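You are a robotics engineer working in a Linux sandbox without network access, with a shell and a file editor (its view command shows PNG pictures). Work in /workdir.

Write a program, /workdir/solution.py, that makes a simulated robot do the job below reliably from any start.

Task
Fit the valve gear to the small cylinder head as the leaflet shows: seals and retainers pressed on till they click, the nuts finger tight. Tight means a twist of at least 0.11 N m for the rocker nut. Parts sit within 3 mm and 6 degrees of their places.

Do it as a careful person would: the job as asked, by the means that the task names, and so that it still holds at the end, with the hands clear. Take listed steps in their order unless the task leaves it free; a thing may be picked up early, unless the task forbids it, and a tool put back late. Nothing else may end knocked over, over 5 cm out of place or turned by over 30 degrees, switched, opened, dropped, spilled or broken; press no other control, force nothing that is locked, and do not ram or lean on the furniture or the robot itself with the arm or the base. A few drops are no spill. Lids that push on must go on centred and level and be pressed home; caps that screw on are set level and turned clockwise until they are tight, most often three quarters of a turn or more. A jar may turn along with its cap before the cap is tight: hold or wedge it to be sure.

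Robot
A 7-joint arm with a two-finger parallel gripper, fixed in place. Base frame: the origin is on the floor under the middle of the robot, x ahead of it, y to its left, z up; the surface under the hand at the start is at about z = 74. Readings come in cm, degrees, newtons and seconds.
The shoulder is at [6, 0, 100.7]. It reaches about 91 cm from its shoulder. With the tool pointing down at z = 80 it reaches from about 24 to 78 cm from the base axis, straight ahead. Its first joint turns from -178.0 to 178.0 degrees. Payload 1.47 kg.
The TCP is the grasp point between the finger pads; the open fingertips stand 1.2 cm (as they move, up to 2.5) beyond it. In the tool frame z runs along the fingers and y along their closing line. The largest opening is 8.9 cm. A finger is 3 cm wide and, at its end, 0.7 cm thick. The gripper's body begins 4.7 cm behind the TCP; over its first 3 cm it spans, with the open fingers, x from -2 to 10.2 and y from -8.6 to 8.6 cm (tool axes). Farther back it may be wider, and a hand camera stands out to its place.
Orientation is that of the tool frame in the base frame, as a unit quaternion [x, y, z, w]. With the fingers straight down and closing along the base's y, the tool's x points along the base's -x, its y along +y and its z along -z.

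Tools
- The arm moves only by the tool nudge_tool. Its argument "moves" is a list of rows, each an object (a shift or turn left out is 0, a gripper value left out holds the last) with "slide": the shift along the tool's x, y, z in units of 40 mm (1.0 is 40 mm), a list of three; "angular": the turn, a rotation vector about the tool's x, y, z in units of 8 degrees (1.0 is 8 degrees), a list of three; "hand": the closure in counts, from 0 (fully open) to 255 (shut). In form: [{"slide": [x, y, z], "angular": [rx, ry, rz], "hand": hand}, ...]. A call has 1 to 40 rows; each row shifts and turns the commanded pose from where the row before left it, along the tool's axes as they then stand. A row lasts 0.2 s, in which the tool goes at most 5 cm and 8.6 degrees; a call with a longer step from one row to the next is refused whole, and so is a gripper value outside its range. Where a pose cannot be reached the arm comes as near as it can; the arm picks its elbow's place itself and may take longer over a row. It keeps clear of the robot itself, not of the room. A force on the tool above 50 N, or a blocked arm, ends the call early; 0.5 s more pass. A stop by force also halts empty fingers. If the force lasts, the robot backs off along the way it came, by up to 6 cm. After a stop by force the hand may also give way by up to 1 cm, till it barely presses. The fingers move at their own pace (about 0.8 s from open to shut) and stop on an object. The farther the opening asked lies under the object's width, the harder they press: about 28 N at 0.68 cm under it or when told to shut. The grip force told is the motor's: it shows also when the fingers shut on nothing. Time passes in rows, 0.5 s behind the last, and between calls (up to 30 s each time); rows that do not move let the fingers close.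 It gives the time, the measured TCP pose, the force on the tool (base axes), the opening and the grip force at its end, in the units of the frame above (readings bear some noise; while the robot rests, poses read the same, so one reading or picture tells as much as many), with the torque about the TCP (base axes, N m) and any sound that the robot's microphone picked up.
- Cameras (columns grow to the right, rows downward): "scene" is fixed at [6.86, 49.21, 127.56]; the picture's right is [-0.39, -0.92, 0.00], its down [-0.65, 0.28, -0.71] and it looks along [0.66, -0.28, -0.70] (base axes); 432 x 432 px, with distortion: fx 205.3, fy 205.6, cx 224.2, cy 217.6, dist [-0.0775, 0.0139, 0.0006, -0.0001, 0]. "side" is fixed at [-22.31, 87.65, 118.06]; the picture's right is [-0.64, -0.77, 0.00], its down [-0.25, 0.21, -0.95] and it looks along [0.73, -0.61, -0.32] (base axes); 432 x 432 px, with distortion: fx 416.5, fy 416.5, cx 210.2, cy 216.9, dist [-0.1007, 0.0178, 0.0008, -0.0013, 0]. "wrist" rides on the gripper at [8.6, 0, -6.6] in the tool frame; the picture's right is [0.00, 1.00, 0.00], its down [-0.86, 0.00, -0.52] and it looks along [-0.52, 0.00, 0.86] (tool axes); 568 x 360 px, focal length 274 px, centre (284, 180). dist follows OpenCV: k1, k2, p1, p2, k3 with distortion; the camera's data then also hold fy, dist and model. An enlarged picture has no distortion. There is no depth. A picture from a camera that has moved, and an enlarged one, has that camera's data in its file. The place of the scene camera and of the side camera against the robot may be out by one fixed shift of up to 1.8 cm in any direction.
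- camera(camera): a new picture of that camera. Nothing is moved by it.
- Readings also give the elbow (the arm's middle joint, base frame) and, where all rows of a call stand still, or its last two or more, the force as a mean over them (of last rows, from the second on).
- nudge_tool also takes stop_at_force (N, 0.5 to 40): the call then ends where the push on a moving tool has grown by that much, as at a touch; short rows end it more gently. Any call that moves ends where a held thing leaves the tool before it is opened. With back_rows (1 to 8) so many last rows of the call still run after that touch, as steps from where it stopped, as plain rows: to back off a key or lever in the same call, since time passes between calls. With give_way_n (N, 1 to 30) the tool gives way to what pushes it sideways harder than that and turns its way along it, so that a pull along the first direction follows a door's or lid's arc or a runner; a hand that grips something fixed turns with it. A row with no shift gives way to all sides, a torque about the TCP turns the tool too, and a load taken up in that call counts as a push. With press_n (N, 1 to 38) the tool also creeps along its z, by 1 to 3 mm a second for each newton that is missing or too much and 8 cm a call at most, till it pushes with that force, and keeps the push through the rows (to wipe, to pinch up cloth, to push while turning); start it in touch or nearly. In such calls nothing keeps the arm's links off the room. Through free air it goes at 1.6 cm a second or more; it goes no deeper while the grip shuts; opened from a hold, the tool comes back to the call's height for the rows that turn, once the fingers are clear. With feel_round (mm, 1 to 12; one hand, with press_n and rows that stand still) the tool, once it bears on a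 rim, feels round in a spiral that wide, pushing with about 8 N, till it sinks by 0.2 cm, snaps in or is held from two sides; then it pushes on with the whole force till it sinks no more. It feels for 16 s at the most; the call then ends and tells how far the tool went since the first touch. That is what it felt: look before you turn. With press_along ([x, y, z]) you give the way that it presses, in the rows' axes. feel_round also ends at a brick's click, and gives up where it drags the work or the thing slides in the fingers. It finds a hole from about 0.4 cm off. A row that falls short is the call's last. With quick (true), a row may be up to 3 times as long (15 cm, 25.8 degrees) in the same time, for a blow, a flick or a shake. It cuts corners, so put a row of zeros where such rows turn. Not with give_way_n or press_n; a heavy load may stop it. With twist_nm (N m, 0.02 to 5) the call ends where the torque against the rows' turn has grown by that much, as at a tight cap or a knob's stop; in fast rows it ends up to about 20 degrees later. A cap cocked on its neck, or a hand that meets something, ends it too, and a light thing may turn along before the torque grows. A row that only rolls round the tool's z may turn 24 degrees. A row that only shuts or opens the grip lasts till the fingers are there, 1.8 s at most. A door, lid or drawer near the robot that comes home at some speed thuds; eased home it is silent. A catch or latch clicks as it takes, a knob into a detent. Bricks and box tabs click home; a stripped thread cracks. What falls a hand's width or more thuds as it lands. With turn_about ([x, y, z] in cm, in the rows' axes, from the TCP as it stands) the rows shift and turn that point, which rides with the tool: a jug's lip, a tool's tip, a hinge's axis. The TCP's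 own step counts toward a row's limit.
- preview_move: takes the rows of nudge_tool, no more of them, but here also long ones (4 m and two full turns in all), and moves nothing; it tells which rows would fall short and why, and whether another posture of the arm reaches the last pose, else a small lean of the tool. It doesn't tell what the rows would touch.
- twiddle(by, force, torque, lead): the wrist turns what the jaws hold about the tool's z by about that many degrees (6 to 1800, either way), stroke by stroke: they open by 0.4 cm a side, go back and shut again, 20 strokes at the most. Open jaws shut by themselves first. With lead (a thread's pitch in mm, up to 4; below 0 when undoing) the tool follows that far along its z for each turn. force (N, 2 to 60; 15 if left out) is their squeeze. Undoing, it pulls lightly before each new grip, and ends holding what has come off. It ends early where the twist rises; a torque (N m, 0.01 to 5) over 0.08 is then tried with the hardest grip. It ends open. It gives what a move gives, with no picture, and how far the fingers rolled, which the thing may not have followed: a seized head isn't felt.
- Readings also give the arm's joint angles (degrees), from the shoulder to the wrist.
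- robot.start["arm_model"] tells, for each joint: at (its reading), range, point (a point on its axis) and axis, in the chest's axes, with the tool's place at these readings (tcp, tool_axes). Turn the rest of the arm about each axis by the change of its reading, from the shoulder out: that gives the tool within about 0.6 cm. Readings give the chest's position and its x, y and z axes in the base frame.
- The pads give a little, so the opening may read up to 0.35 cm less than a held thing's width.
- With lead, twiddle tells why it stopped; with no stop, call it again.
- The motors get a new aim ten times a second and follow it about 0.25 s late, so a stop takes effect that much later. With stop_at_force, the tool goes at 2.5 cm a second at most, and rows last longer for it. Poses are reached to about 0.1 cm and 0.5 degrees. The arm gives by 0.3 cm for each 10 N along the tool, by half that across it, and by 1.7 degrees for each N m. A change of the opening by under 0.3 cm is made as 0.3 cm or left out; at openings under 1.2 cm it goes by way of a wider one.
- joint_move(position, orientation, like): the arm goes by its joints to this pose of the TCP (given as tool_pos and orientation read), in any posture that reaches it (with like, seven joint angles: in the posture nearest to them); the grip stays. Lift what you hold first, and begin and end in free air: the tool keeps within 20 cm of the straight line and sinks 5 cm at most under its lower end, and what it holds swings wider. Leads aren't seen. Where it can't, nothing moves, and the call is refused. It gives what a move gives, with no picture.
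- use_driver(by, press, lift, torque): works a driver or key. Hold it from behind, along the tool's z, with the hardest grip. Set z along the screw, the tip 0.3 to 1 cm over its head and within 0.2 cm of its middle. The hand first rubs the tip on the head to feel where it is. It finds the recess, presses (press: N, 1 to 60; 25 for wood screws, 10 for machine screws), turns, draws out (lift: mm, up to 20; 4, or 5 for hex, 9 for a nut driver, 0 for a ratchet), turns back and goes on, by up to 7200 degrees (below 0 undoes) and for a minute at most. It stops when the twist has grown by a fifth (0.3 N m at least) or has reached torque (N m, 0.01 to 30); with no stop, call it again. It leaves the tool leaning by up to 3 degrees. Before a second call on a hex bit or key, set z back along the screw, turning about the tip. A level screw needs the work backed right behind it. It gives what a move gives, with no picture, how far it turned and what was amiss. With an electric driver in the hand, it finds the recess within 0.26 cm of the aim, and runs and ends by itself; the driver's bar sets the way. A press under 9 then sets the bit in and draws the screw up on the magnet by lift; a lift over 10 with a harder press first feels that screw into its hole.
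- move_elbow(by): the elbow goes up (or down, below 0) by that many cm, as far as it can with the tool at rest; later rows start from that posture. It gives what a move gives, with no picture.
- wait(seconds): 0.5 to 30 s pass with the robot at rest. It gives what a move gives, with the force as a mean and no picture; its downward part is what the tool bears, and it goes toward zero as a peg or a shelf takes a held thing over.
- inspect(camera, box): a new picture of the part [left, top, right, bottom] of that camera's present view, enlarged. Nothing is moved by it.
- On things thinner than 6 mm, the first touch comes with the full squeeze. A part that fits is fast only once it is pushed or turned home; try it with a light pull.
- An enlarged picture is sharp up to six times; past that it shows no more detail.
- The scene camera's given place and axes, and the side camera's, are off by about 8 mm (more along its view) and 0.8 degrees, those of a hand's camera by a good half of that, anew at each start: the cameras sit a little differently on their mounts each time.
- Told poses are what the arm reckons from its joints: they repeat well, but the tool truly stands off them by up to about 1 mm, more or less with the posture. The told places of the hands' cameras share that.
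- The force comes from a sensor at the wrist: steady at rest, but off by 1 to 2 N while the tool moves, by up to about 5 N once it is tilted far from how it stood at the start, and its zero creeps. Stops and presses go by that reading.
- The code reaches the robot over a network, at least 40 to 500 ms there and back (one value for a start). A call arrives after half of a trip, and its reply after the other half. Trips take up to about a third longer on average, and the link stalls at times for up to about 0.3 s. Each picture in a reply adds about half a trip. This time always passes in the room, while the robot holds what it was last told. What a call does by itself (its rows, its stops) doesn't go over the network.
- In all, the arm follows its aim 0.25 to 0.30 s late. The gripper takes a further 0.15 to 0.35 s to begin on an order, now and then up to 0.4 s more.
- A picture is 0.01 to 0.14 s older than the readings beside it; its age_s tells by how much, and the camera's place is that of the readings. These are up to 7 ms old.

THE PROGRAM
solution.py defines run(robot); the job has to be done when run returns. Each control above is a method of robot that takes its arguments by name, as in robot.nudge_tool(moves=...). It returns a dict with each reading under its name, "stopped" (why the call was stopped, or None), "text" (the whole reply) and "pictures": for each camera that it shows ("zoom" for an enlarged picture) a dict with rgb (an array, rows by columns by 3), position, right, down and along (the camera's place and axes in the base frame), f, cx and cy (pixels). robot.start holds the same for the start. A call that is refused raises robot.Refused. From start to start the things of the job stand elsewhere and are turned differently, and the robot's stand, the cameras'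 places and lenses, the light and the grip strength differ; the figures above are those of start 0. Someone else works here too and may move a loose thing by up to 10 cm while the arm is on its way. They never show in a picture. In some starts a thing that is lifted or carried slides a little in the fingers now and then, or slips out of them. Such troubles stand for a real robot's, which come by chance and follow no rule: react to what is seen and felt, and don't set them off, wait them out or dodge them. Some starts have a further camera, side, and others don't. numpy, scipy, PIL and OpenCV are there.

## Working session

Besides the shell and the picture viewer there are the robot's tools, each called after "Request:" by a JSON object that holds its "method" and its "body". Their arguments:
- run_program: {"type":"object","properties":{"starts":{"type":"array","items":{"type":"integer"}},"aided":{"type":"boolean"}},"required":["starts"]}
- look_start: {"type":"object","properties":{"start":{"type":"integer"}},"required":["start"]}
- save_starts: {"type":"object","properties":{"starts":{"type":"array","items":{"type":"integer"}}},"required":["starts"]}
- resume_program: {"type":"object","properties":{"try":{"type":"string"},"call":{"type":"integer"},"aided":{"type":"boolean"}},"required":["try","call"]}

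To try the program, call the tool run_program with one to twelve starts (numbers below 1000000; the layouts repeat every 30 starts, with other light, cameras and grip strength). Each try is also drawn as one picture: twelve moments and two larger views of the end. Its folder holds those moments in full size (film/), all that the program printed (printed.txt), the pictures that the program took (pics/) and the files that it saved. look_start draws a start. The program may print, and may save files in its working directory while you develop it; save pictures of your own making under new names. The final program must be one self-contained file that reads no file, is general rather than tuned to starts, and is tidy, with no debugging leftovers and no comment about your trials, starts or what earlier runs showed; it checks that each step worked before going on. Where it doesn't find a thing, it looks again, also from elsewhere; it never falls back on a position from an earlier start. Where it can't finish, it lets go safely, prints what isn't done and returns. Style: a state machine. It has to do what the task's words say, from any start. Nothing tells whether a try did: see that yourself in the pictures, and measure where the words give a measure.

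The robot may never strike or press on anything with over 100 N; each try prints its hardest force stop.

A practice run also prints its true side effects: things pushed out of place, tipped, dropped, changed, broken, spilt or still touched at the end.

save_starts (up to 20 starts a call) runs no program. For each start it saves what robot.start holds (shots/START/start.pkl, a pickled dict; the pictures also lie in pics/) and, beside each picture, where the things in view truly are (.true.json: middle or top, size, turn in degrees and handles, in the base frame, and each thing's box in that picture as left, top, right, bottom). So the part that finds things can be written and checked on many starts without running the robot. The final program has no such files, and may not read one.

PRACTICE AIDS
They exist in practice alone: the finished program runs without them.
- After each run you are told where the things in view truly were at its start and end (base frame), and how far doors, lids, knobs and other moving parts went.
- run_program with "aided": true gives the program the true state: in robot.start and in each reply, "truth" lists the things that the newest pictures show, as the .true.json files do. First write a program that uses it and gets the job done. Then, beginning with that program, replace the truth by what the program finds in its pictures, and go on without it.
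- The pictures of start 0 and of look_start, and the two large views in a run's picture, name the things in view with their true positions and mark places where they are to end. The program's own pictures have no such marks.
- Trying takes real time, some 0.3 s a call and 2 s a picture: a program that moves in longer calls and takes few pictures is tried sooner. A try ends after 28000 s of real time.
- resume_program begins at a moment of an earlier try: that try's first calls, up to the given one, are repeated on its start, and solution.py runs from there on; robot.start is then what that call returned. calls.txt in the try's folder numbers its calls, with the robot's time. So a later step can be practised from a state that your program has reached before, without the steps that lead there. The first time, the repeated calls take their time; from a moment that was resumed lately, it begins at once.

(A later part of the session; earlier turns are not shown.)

View /workdir/v/a.png

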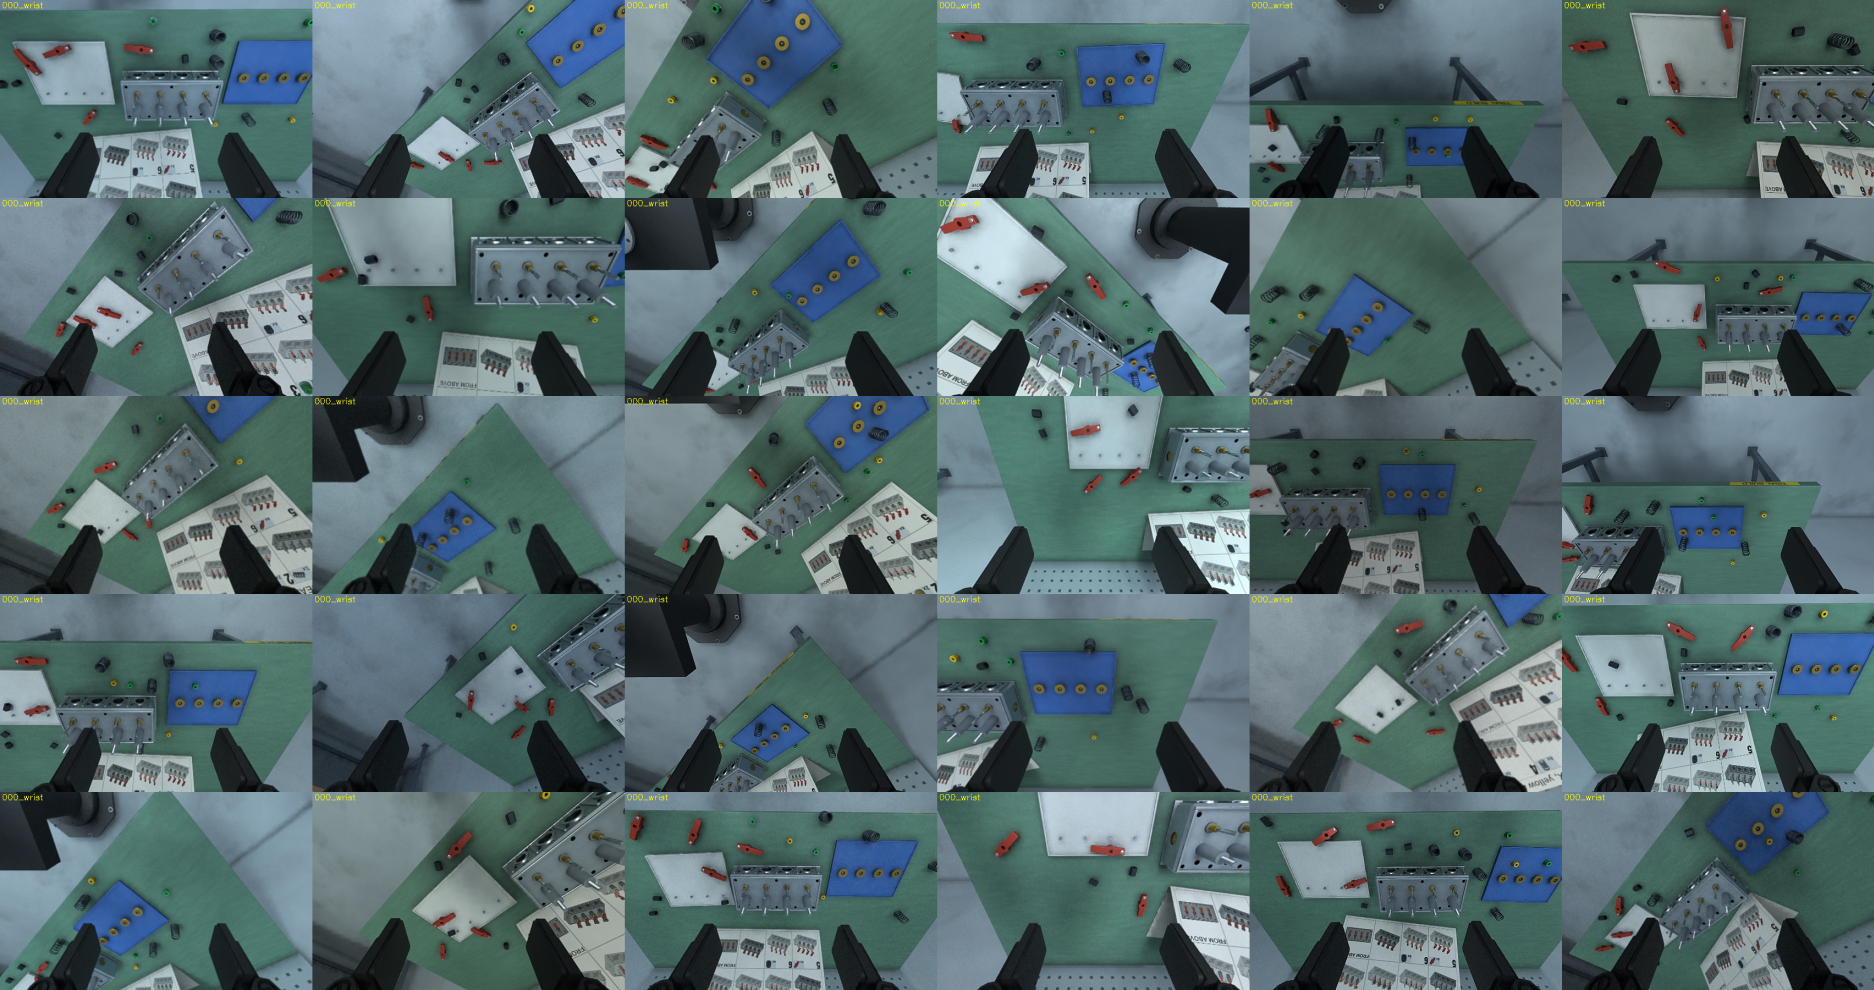

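```bash
cd /workdir && python3 -c "
import pickle,numpy as np,json,glob
np.set_printoptions(precision=3,suppress=True)
for s in (0,9):
    st=pickle.load(open(f'shots/{s}/start.pkl','rb'))
    print(st.keys()); print(st['arm_model']); print({k:v for k,v in st['pictures']['wrist'].items() if k!='rgb'}); print(st['chest position'],st['chest axes'])
z=set()
for f in glob.glob('shots/*/pics/*.true.json'):
    for t in json.load(open(f))['things']: z.add((t['name'],t['foot_top_z'][0]))
print(sorted(z))
"
```

```text
dict_keys(['stopped', 'text', 'time', 'tool_pos', 'orientation', 'ft_force', 'wrist_torque', 'width', 'gripper_force', 'joint angles', 'elbow', 'chest position', 'chest axes', 'pictures', 'arm_model'])
{'at': [62.72, -28.48, -26.38, 122.42, -12.34, 83.66, -139.43], 'range': [[-175.0, 175.0], [-116.0, 118.0], [-175.0, 175.0], [-3.0, 181.0], [-175.0, 175.0], [-95.0, 178.0], [-175.0, 175.0]], 'point': [[6.0, 0.0, 0.0], [6.0, 0.0, 0.0], [-0.4, -12.42, 25.75], [3.56, -9.81, 28.0], [31.14, 11.6, 31.74], [31.14, 11.6, 31.74], [36.92, 16.54, 22.04]], 'axis': [[0.0, 0.0, 1.0], [-0.8888, 0.4583, 0.0], [-0.2186, -0.4239, 0.879], [-0.6172, 0.7577, 0.2119], [0.7552, 0.6461, -0.1105], [-0.6501, 0.7598, -0.0004], [0.0002, -0.0004, -1.0]], 'slides': [False, False, False, False, False, False, False], 'tcp': [36.92, 16.54, 7.06], 'tool_axes': [[-1.0, 0.0003, -0.0002], [0.0003, 1.0, -0.0004], [0.0002, -0.0004, -1.0]]}
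{'position': array([ 28.34,  16.55, 114.47]), 'right': array([-0.001,  1.   ,  0.001]), 'down': array([0.855, 0.   , 0.518]), 'along': array([ 0.518,  0.001, -0.855]), 'f': 274.4, 'cx': 284.0, 'cy': 180.0, 'age_s': 0.025}
[-0.01, 0.01, 100.7] [[1.0, 0.0, 0.0], [0.0, 1.0, 0.0], [0.0, 0.0, 1.0]]
dict_keys(['stopped', 'text', 'time', 'tool_pos', 'orientation', 'ft_force', 'wrist_torque', 'width', 'gripper_force', 'joint angles', 'elbow', 'chest position', 'chest axes', 'pictures', 'arm_model'])
{'at': [-97.28, 2.95, -0.36, 106.26, 0.02, 70.77, 82.31], 'range': [[-175.0, 175.0], [-116.0, 118.0], [-175.0, 175.0], [-3.0, 181.0], [-175.0, 175.0], [-95.0, 178.0], [-175.0, 175.0]], 'point': [[6.0, 0.0, 0.0], [6.0, 0.0, 0.0], [5.81, -1.5, 29.26], [5.11, -6.69, 28.99], [0.48, -41.28, 25.04], [0.48, -41.28, 25.04], [-0.54, -48.81, 15.35]], 'axis': [[0.0, 0.0, 1.0], [0.9919, -0.1267, 0.0], [-0.0065, -0.051, 0.9987], [0.9911, -0.1329, -0.0003], [-0.1256, -0.936, -0.329], [0.9911, -0.133, 0.0], [-0.0001, -0.0003, -1.0]], 'slides': [False, False, False, False, False, False, False], 'tcp': [-0.54, -48.82, 0.37], 'tool_axes': [[-1.0, -0.0008, 0.0001], [-0.0008, 1.0, -0.0003], [-0.0001, -0.0003, -1.0]]}
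{'position': array([ -9.09, -48.77, 107.8 ]), 'right': array([-0.002,  1.   , -0.   ]), 'down': array([0.856, 0.002, 0.517]), 'along': array([ 0.517,  0.   , -0.856]), 'f': 274.4, 'cx': 284.0, 'cy': 180.0, 'age_s': 0.024}
[0.01, -0.0, 100.7] [[1.0, 0.0004, 0.0], [-0.0004, 1.0, 0.0], [0.0, 0.0, 1.0]]
[('checking spring', 73.7), ('checking spring', 73.9), ('checking spring', 74.0), ('checking spring', 74.8), ('rocker arm', 73.5), ('rocker arm', 73.6), ('rocker arm', 73.7), ('rocker arm', 73.8), ('rocker arm', 74.0), ('rocker arm', 74.6), ('rocker arm', 74.7), ('rocker arm', 74.8), ('rocker nut', 74.0), ('rocker nut', 74.8), ('spring retainer', 75.3), ('stem seal', 73.8), ('stem seal', 74.0), ('stem seal', 74.8)]
```

```bash
mkdir -p /workdir/src && cd /workdir/src && cat > m0_base.py <<'EOF'
"""Fits seals, springs, retainers, rocker arms and nuts to a small cylinder head.

Lengths are in cm, angles in degrees, forces in newtons; poses are in the robot's base frame.
"""
import itertools
from dataclasses import dataclass, field

import cv2
import numpy as np
from scipy import ndimage
from scipy.optimize import least_squares
from scipy.spatial.transform import Rotation

UP = np.array([0.0, 0.0, 1.0])
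BENCH_Z = 74.0


# ---------------------------------------------------------------------------------------------
# Geometry
# ---------------------------------------------------------------------------------------------

def turn(vector):
    """Rotation matrix of a rotation vector in degrees."""
    return cv2.Rodrigues(np.radians(np.asarray(vector, float)))[0]


def turn_between(a, b):
    """Rotation vector in degrees, in the axes of a, that takes orientation a to b."""
    return np.degrees(Rotation.from_matrix(a.T @ b).as_rotvec())


def heading(yaw):
    return np.array([np.cos(np.radians(yaw)), np.sin(np.radians(yaw)), 0.0])


def bearing(vector):
    return float(np.degrees(np.arctan2(vector[1], vector[0])))


def wrap(angle, period=360.0):
    return (angle + period / 2) % period - period / 2


def norm(vector):
    return float(np.linalg.norm(vector))


def flat(vector):
    """Length of a vector's horizontal part."""
    return float(np.hypot(vector[0], vector[1]))


def hand_axes(yaw, tilt=0.0):
    """Fingers down with the camera on the side `yaw`; a tilt above 0 swings the fingers that way."""
    return turn([0, 0, yaw + 180]) @ np.diag([-1.0, 1.0, -1.0]) @ turn([0, tilt, 0])


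@dataclass
class Pose:
    p: np.ndarray
    R: np.ndarray

    @staticmethod
    def level(x, y, z, yaw):
        return Pose(np.array([x, y, z], float), turn([0, 0, yaw]))

    def __matmul__(self, other):
        return Pose(self.p + self.R @ other.p, self.R @ other.R)

    def inverse(self):
        return Pose(-self.R.T @ self.p, self.R.T)

    def out(self, points):
        """Points of this frame in the outer frame."""
        return np.asarray(points, float) @ self.R.T + self.p

    def within(self, points):
        """Points of the outer frame in this frame."""
        return (np.asarray(points, float) - self.p) @ self.R

    def shifted(self, shift):
        return Pose(self.p + shift, self.R)

    def toward(self, other, share):
        return Pose(self.p + share * (other.p - self.p), self.R @ turn(share * turn_between(self.R, other.R)))

    @property
    def yaw(self):
        return bearing(self.R[:, 0])


EOF
cat > m1_arm.py <<'EOF'
# ---------------------------------------------------------------------------------------------
# The arm
# ---------------------------------------------------------------------------------------------

OPEN = 8.88
CAMERA_MOUNT = Pose(np.array([8.58, 0.0, -6.71]),
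                    np.array([[0.0, -0.8553, -0.5182], [1.0, 0.0, 0.0], [0.0, -0.5182, 0.8553]]))


def tip_reach(width):
    """How far the fingertips stand beyond the TCP at an opening."""
    return np.sqrt(5.5 ** 2 - (width / 2 - 0.895) ** 2) - 3.004


class Kinematics:
    def __init__(self, start):
        model = start["arm_model"]
        chest = np.array(start["chest position"], float)
        self.at = np.array(model["at"], float)
        self.limits = np.array(model["range"], float)
        self.points = np.array(model["point"], float) + chest
        self.axes = np.array(model["axis"], float)
        self.axes /= np.linalg.norm(self.axes, axis=1, keepdims=True)
        self.tool = Pose(np.array(start["tool_pos"], float), Rotation.from_quat(start["orientation"]).as_matrix())
        self.shoulder = self.points[0]

    def forward(self, joints):
        """The tool's pose, and a point on each joint's axis and its direction."""
        R, t = np.eye(3), np.zeros(3)
        points, axes = np.empty((7, 3)), np.empty((7, 3))
        for i, change in enumerate(np.radians(joints - self.at)):
            points[i], axes[i] = R @ self.points[i] + t, R @ self.axes[i]
            step = cv2.Rodrigues(axes[i] * change)[0]
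            R, t = step @ R, step @ (t - points[i]) + points[i]
        return Pose(R @ self.tool.p + t, R @ self.tool.R), points, axes

    def solve(self, pose, seed=None, margin=6.0):
        """Joint angles with the elbow up that reach the pose, or None."""
        low, high = self.limits[:, 0] + margin, self.limits[:, 1] - margin
        if seed is None:
            side = bearing(pose.p - 20 * pose.R[:, 2] - self.shoulder)
            roll = wrap(side - bearing(pose.R[:, 1]) - 90)
            seed = [side, 10, 0, 100, 0, max(15.0, 60 - np.degrees(np.arccos(-pose.R[2, 2]))), roll]
        joints = np.clip(np.array(seed, float), low, high)
        for step in range(60):
            now, points, axes = self.forward(joints)
            error = np.r_[pose.p - now.p, 20 * cv2.Rodrigues(pose.R @ now.R.T)[0].ravel()]
            if norm(error) < 0.03 and step > 5:
                return joints
            jacobian = np.r_[np.cross(axes, now.p - points).T, 20 * axes.T]
            pull = np.radians([0, 0, -0.3 * joints[2], 0, -0.1 * joints[4], 0, 0]) * (step < 12)
            inverse = jacobian.T @ np.linalg.inv(jacobian @ jacobian.T + np.eye(6))
            change = np.degrees(inverse @ (error - jacobian @ pull) + pull)
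            joints = np.clip(joints + change * min(1.0, 20 / max(np.abs(change).max(), 1e-9)), low, high)
        return None


class Arm:
    """Moves the arm and keeps its latest readings and its commanded pose."""

    def __init__(self, robot):
        self.robot = robot
        self.model = Kinematics(robot.start)
        self.reply = robot.start
        self.aim = self.pose
        self.heard = ""

    @property
    def pose(self):
        return Pose(np.array(self.reply["tool_pos"], float), Rotation.from_quat(self.reply["orientation"]).as_matrix())

    @property
    def joints(self):
        return np.array(self.reply["joint angles"], float)

    @property
    def width(self):
        return float(self.reply["width"])

    @property
    def force(self):
        return np.array(self.reply.get("mean force") or self.reply["ft_force"], float)

    @property
    def stopped(self):
        return self.reply.get("stopped") or ""

    def note(self, reply):
        self.reply = reply
        self.heard += " " + str(reply.get("heard") or "")

    def swing(self, pose, joints):
        """Goes to a pose by the joints; False if the robot refuses or is stopped."""
        try:
            self.note(self.robot.joint_move(position=pose.p.tolist(), like=joints.tolist(),
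                                            orientation=Rotation.from_matrix(pose.R).as_quat().tolist()))
        except self.robot.Refused:
            return False
        self.aim = self.pose if self.stopped else pose
        return not self.stopped

    def slide(self, pose, step=4.0, width=None, **options):
        """Goes to a pose in a straight line; False if it is stopped on the way."""
        shift, spin = pose.p - self.aim.p, turn_between(self.aim.R, pose.R)
        count = int(np.clip(np.ceil(max(norm(shift) / step, norm(spin) / 8)), 1, 40))
        rows = [{"slide": ((self.aim.R @ turn(spin * i / count)).T @ shift / count / 4).tolist(),
                 "angular": (spin / count / 8).tolist()} for i in range(count)]
        if width is not None:
            rows[0]["hand"] = self.closure(width)
        self.note(self.robot.nudge_tool(moves=rows, **options))
        self.aim = self.pose if self.stopped else pose
        return not self.stopped

    def rise(self, height, **options):
        return self.slide(self.aim.shifted(height * UP), **options)

    def rest(self, rows, **options):
        """Rows that stand still: to read the force, or to press."""
        self.note(self.robot.nudge_tool(moves=[{"slide": [0, 0, 0]}] * rows, **options))
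        if options:
            self.aim = Pose(self.pose.p, self.aim.R)

    def grip(self, width):
        self.note(self.robot.nudge_tool(moves=[{"hand": self.closure(width)}]))

    @staticmethod
    def closure(width):
        return float(np.clip(255 * (1 - width / OPEN), 0, 255))


EOF
cat > collect.py <<'EOF'
import pickle
def look_pose(P,dist,yaw,tilt,row=180):
    R=hand_axes(yaw,tilt); C=R@CAMERA_MOUNT.R
    d=C@np.array([0,(row-180)/274.4,1]); d/=norm(d)
    return Pose(P-d*dist-R@CAMERA_MOUNT.p,R)
def run(robot):
    arm=Arm(robot); K=arm.model; out={}
    def keep(name,r,c):
        d=dict(r['pictures'][c]); d['tool']=(arm.pose.p,arm.pose.R); d['width']=arm.width; out[name]=d
    def cam(name): keep(name,robot.camera(camera='wrist'),'wrist')
    def zoom(name,P,half):
        C=arm.pose@CAMERA_MOUNT; q=C.within(P); u,v=q[:2]/q[2]*274.4+[284,180]; h=min(max(274.4*half/q[2],30),180); w=h*568/360
        u=np.clip(u,w,568-w); v=np.clip(v,h,360-h)
        keep(name,robot.inspect(camera='wrist',box=[float(x) for x in (u-w,v-h,u+w,v+h)]),'zoom')
    def go(cands):
        for pose in cands:
            q=K.solve(pose)
            if q is not None:
                ok=arm.swing(pose,q)
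                print(ok,np.round(q),np.round(arm.joints-q,1),np.round(arm.pose.p-pose.p,2),arm.reply['time'],arm.stopped)
                if ok: return True
        print('none reachable'); return False
    T=robot.start.get('truth') or robot.camera(camera='scene')['truth']
    out['truth']=T
    ret=[t for t in T if 'retainer' in t['name']]; yaw=ret[0]['yaw']+90
    far=max(ret,key=lambda t:np.array(t['centre'])@heading(yaw+90))
    H=Pose.level(*far['centre'][:2],BENCH_Z,yaw); H.p=H.out([5,-36.2,0]); out['guess']=(H.p,yaw)
    az=bearing(arm.pose.p-K.shoulder)
    go([look_pose(np.r_[(K.shoulder+52*heading(az))[:2],74],60,az,28,150)]); cam('over')
    for k,y in enumerate((-30,0,30)):
        P=H.out([0,y,0]); a=bearing(P-K.shoulder)
        if go([look_pose(P,56,yaw+s*wrap(a-yaw),t,130) for s,t in ((0,27),(0,33),(.5,35),(1,38),(1,45))]):
            cam(f's{k}'); zoom(f's{k}a',H.out([-12,y,0]),15); zoom(f's{k}b',H.out([12,y,0]),15)
    for k,a in enumerate((-120,0,120)):
        P=H.out([0,0,0]); P[2]=103
        if go([Pose(P+6*-heading(yaw+a),hand_axes(yaw+a))]): zoom(f'c{k}',H.out([0,0,6.7]),13)
    if go([look_pose(H.out([-3,0,5]),30,yaw,t,150) for t in (68,60)]): cam('front')
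    L=[t for t in T if 'retainer' not in t['name']]+ret[:1]
    L.sort(key=lambda t:H.within(t['centre'])[1])
    for k,t in enumerate(L):
        P=np.array(t['centre']); a=bearing(P-K.shoulder)
        if go([Pose(P-21*hand_axes(a+d,ti)[:,2]/np.cos(np.radians(ti)),hand_axes(a+d,ti)) for d,ti in ((40*(k%3-1),0),(0,15),(0,30),(0,40))]):
            zoom(f'p{k}',P,5 if 'arm' in t['name'] else 3.5); out[f'p{k}']['part']=t
    pickle.dump(out,open('data.pkl','wb'))
EOF
cd .. && cat src/m0_base.py src/m1_arm.py src/collect.py > solution.py && python3 - <<'EOF'
import pickle,time,numpy as np
exec(open('/workdir/solution.py').read())
st=pickle.load(open('/workdir/shots/0/start.pkl','rb')); K=Kinematics(st)
for p,y,t in (([50,20,80],20,0),([50,20,80],170,0),([50,20,80],-140,0),([75,0,77],0,0),([90,0,77],0,45),([50,0,77],0,65),([50,0,77],0,-32),([50,0,77],90,50),([28,0,77],0,0),([50,0,77],150,50)):
    t0=time.time(); q=K.solve(Pose(np.array(p,float),hand_axes(y,t))); print(p,y,t,None if q is None else q.round(),round(time.time()-t0,4))
print(hand_axes(0,30).round(2))
d=pickle.load(open('/workdir/runs/008_start0/stem_top.pkl','rb')); p,R=d['tool']; print((R.T@np.c_[d['right'],d['down'],d['along']]).round(3),d['cx'],d['cy'],d['f'])
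EOF
```

```text
[50, 20, 80] 20 0 [ 24.  17.   0. 125.   0.  38.   4.] 0.002
[50, 20, 80] 170 0 [  24.   17.   -0.  125.   -0.   38. -146.] 0.0012
[50, 20, 80] -140 0 [ 24.  17.  -0. 125.  -0.  38. 164.] 0.0013
[75, 0, 77] 0 0 [-0. 58.  0. 61.  0. 61. -0.] 0.0011
[90, 0, 77] 0 45 [-0. 73.  0. 56.  0.  7. -0.] 0.001
[50, 0, 77] 0 65 None 0.0095
[50, 0, 77] 0 -32 [ -0.  36.  -0. 101.   0.  76.   0.] 0.0011
[50, 0, 77] 90 50 [ -26.   29.    6.  121.   50.   63. -147.] 0.001
[28, 0, 77] 0 0 None 0.009
[50, 0, 77] 150 50 [ -11.   49.    3.   84.   14.   95. -163.] 0.001
[[ 0.87 -0.    0.5 ]
 [-0.   -1.   -0.  ]
 [ 0.5   0.   -0.87]]
[[ 0.001 -0.855 -0.519]
 [ 1.     0.     0.002]
 [-0.001 -0.519  0.855]] 289.5 825.8 1258.8
```

```bash
cd /workdir && python3 - <<'EOF'
import pickle,time,numpy as np
exec(open('/workdir/solution.py').read())
st=pickle.load(open('/workdir/shots/0/start.pkl','rb')); K=Kinematics(st)
for t in (0,-32,30,50,65):
  for r in range(24,100,6):
    q=K.solve(Pose(np.array([r,0,77.]),hand_axes(0,t)),margin=0); print(t,r,None if q is None else q.round()[[1,3,5]],end=' | ')
  print()
for q in ([0,0,0,0,0,0,0],[0,0,0,90,0,90,0],[0,30,0,150,0,0,0],[0,30,0,170,0,-20,0]):
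    P,pts,ax=K.forward(np.array(q,float)); print(q,P.p.round(1),P.R[:,2].round(2),pts[[3,5,6]].round(1).tolist())
EOF
```

```text
0 24 None | 0 30 [-18. 175.  23.] | 0 36 [ -6. 164.  22.] | 0 42 [  4. 152.  25.] | 0 48 [ 12. 139.  28.] | 0 54 [ 21. 126.  33.] | 0 60 [ 29. 112.  39.] | 0 66 [39. 95. 46.] | 0 72 [51. 75. 55.] | 0 78 [71. 37. 72.] | 0 84 None | 0 90 None | 0 96 None | 
-32 24 [ -3. 159.  56.] | -32 30 [  6. 147.  58.] | -32 36 [ 15. 135.  62.] | -32 42 [ 24. 121.  67.] | -32 48 [ 33. 106.  73.] | -32 54 [43. 88. 81.] | -32 60 [56. 65. 91.] | -32 66 None | -32 72 None | -32 78 None | -32 84 None | -32 90 None | -32 96 None | 
30 24 None | 30 30 None | 30 36 None | 30 42 [  9. 172. -30.] | 30 48 [ 14. 161. -24.] | 30 54 [ 19. 149. -19.] | 30 60 [ 26. 137. -12.] | 30 66 [ 32. 124.  -6.] | 30 72 [ 40. 109.   1.] | 30 78 [48. 92.  9.] | 30 84 [60. 71. 20.] | 30 90 None | 30 96 None | 
50 24 None | 50 30 None | 50 36 None | 50 42 [ 37. 171. -79.] | 50 48 [ 34. 163. -67.] | 50 54 [ 34. 153. -57.] | 50 60 [ 37. 142. -49.] | 50 66 [ 40. 130. -41.] | 50 72 [ 46. 117. -33.] | 50 78 [ 52. 102. -24.] | 50 84 [ 61.  84. -15.] | 50 90 [73. 59. -2.] | 50 96 None | 
65 24 None | 65 30 None | 65 36 None | 65 42 None | 65 48 [ 53. 157. -94.] | 65 54 [ 50. 148. -83.] | 65 60 [ 50. 139. -73.] | 65 66 [ 52. 128. -64.] | 65 72 [ 55. 115. -55.] | 65 78 [ 61. 101. -46.] | 65 84 [ 68.  83. -36.] | 65 90 [ 80.  58. -23.] | 65 96 None | 
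[0, 0, 0, 0, 0, 0, 0] [ -4.1   0.  188.9] [-0. -0.  1.] [[11.2, 0.0, 130.0], [3.5, 0.0, 164.2], [-4.1, 0.0, 173.9]]
[0, 0, 0, 90, 0, 90, 0] [ 53.1   0.  113.1] [ 0. -0. -1.] [[11.2, 0.0, 130.0], [45.5, 0.0, 137.8], [53.1, 0.0, 128.1]]
[0, 30, 0, 150, 0, 0, 0] [40.6 -0.  64.5] [ 0. -0. -1.] [[25.2, 0.0, 123.5], [32.9, 0.0, 89.2], [40.5, 0.0, 79.5]]
[0, 30, 0, 170, 0, -20, 0] [28.4 -0.  63.9] [ 0. -0. -1.] [[25.2, 0.0, 123.5], [20.8, 0.0, 88.6], [28.4, 0.0, 78.9]]
```

```bash
cd /workdir && sed -i 's/margin=6.0/margin=4.0/' src/m1_arm.py && cat src/m0_base.py src/m1_arm.py src/collect.py > solution.py
```

```text
(no output)
```

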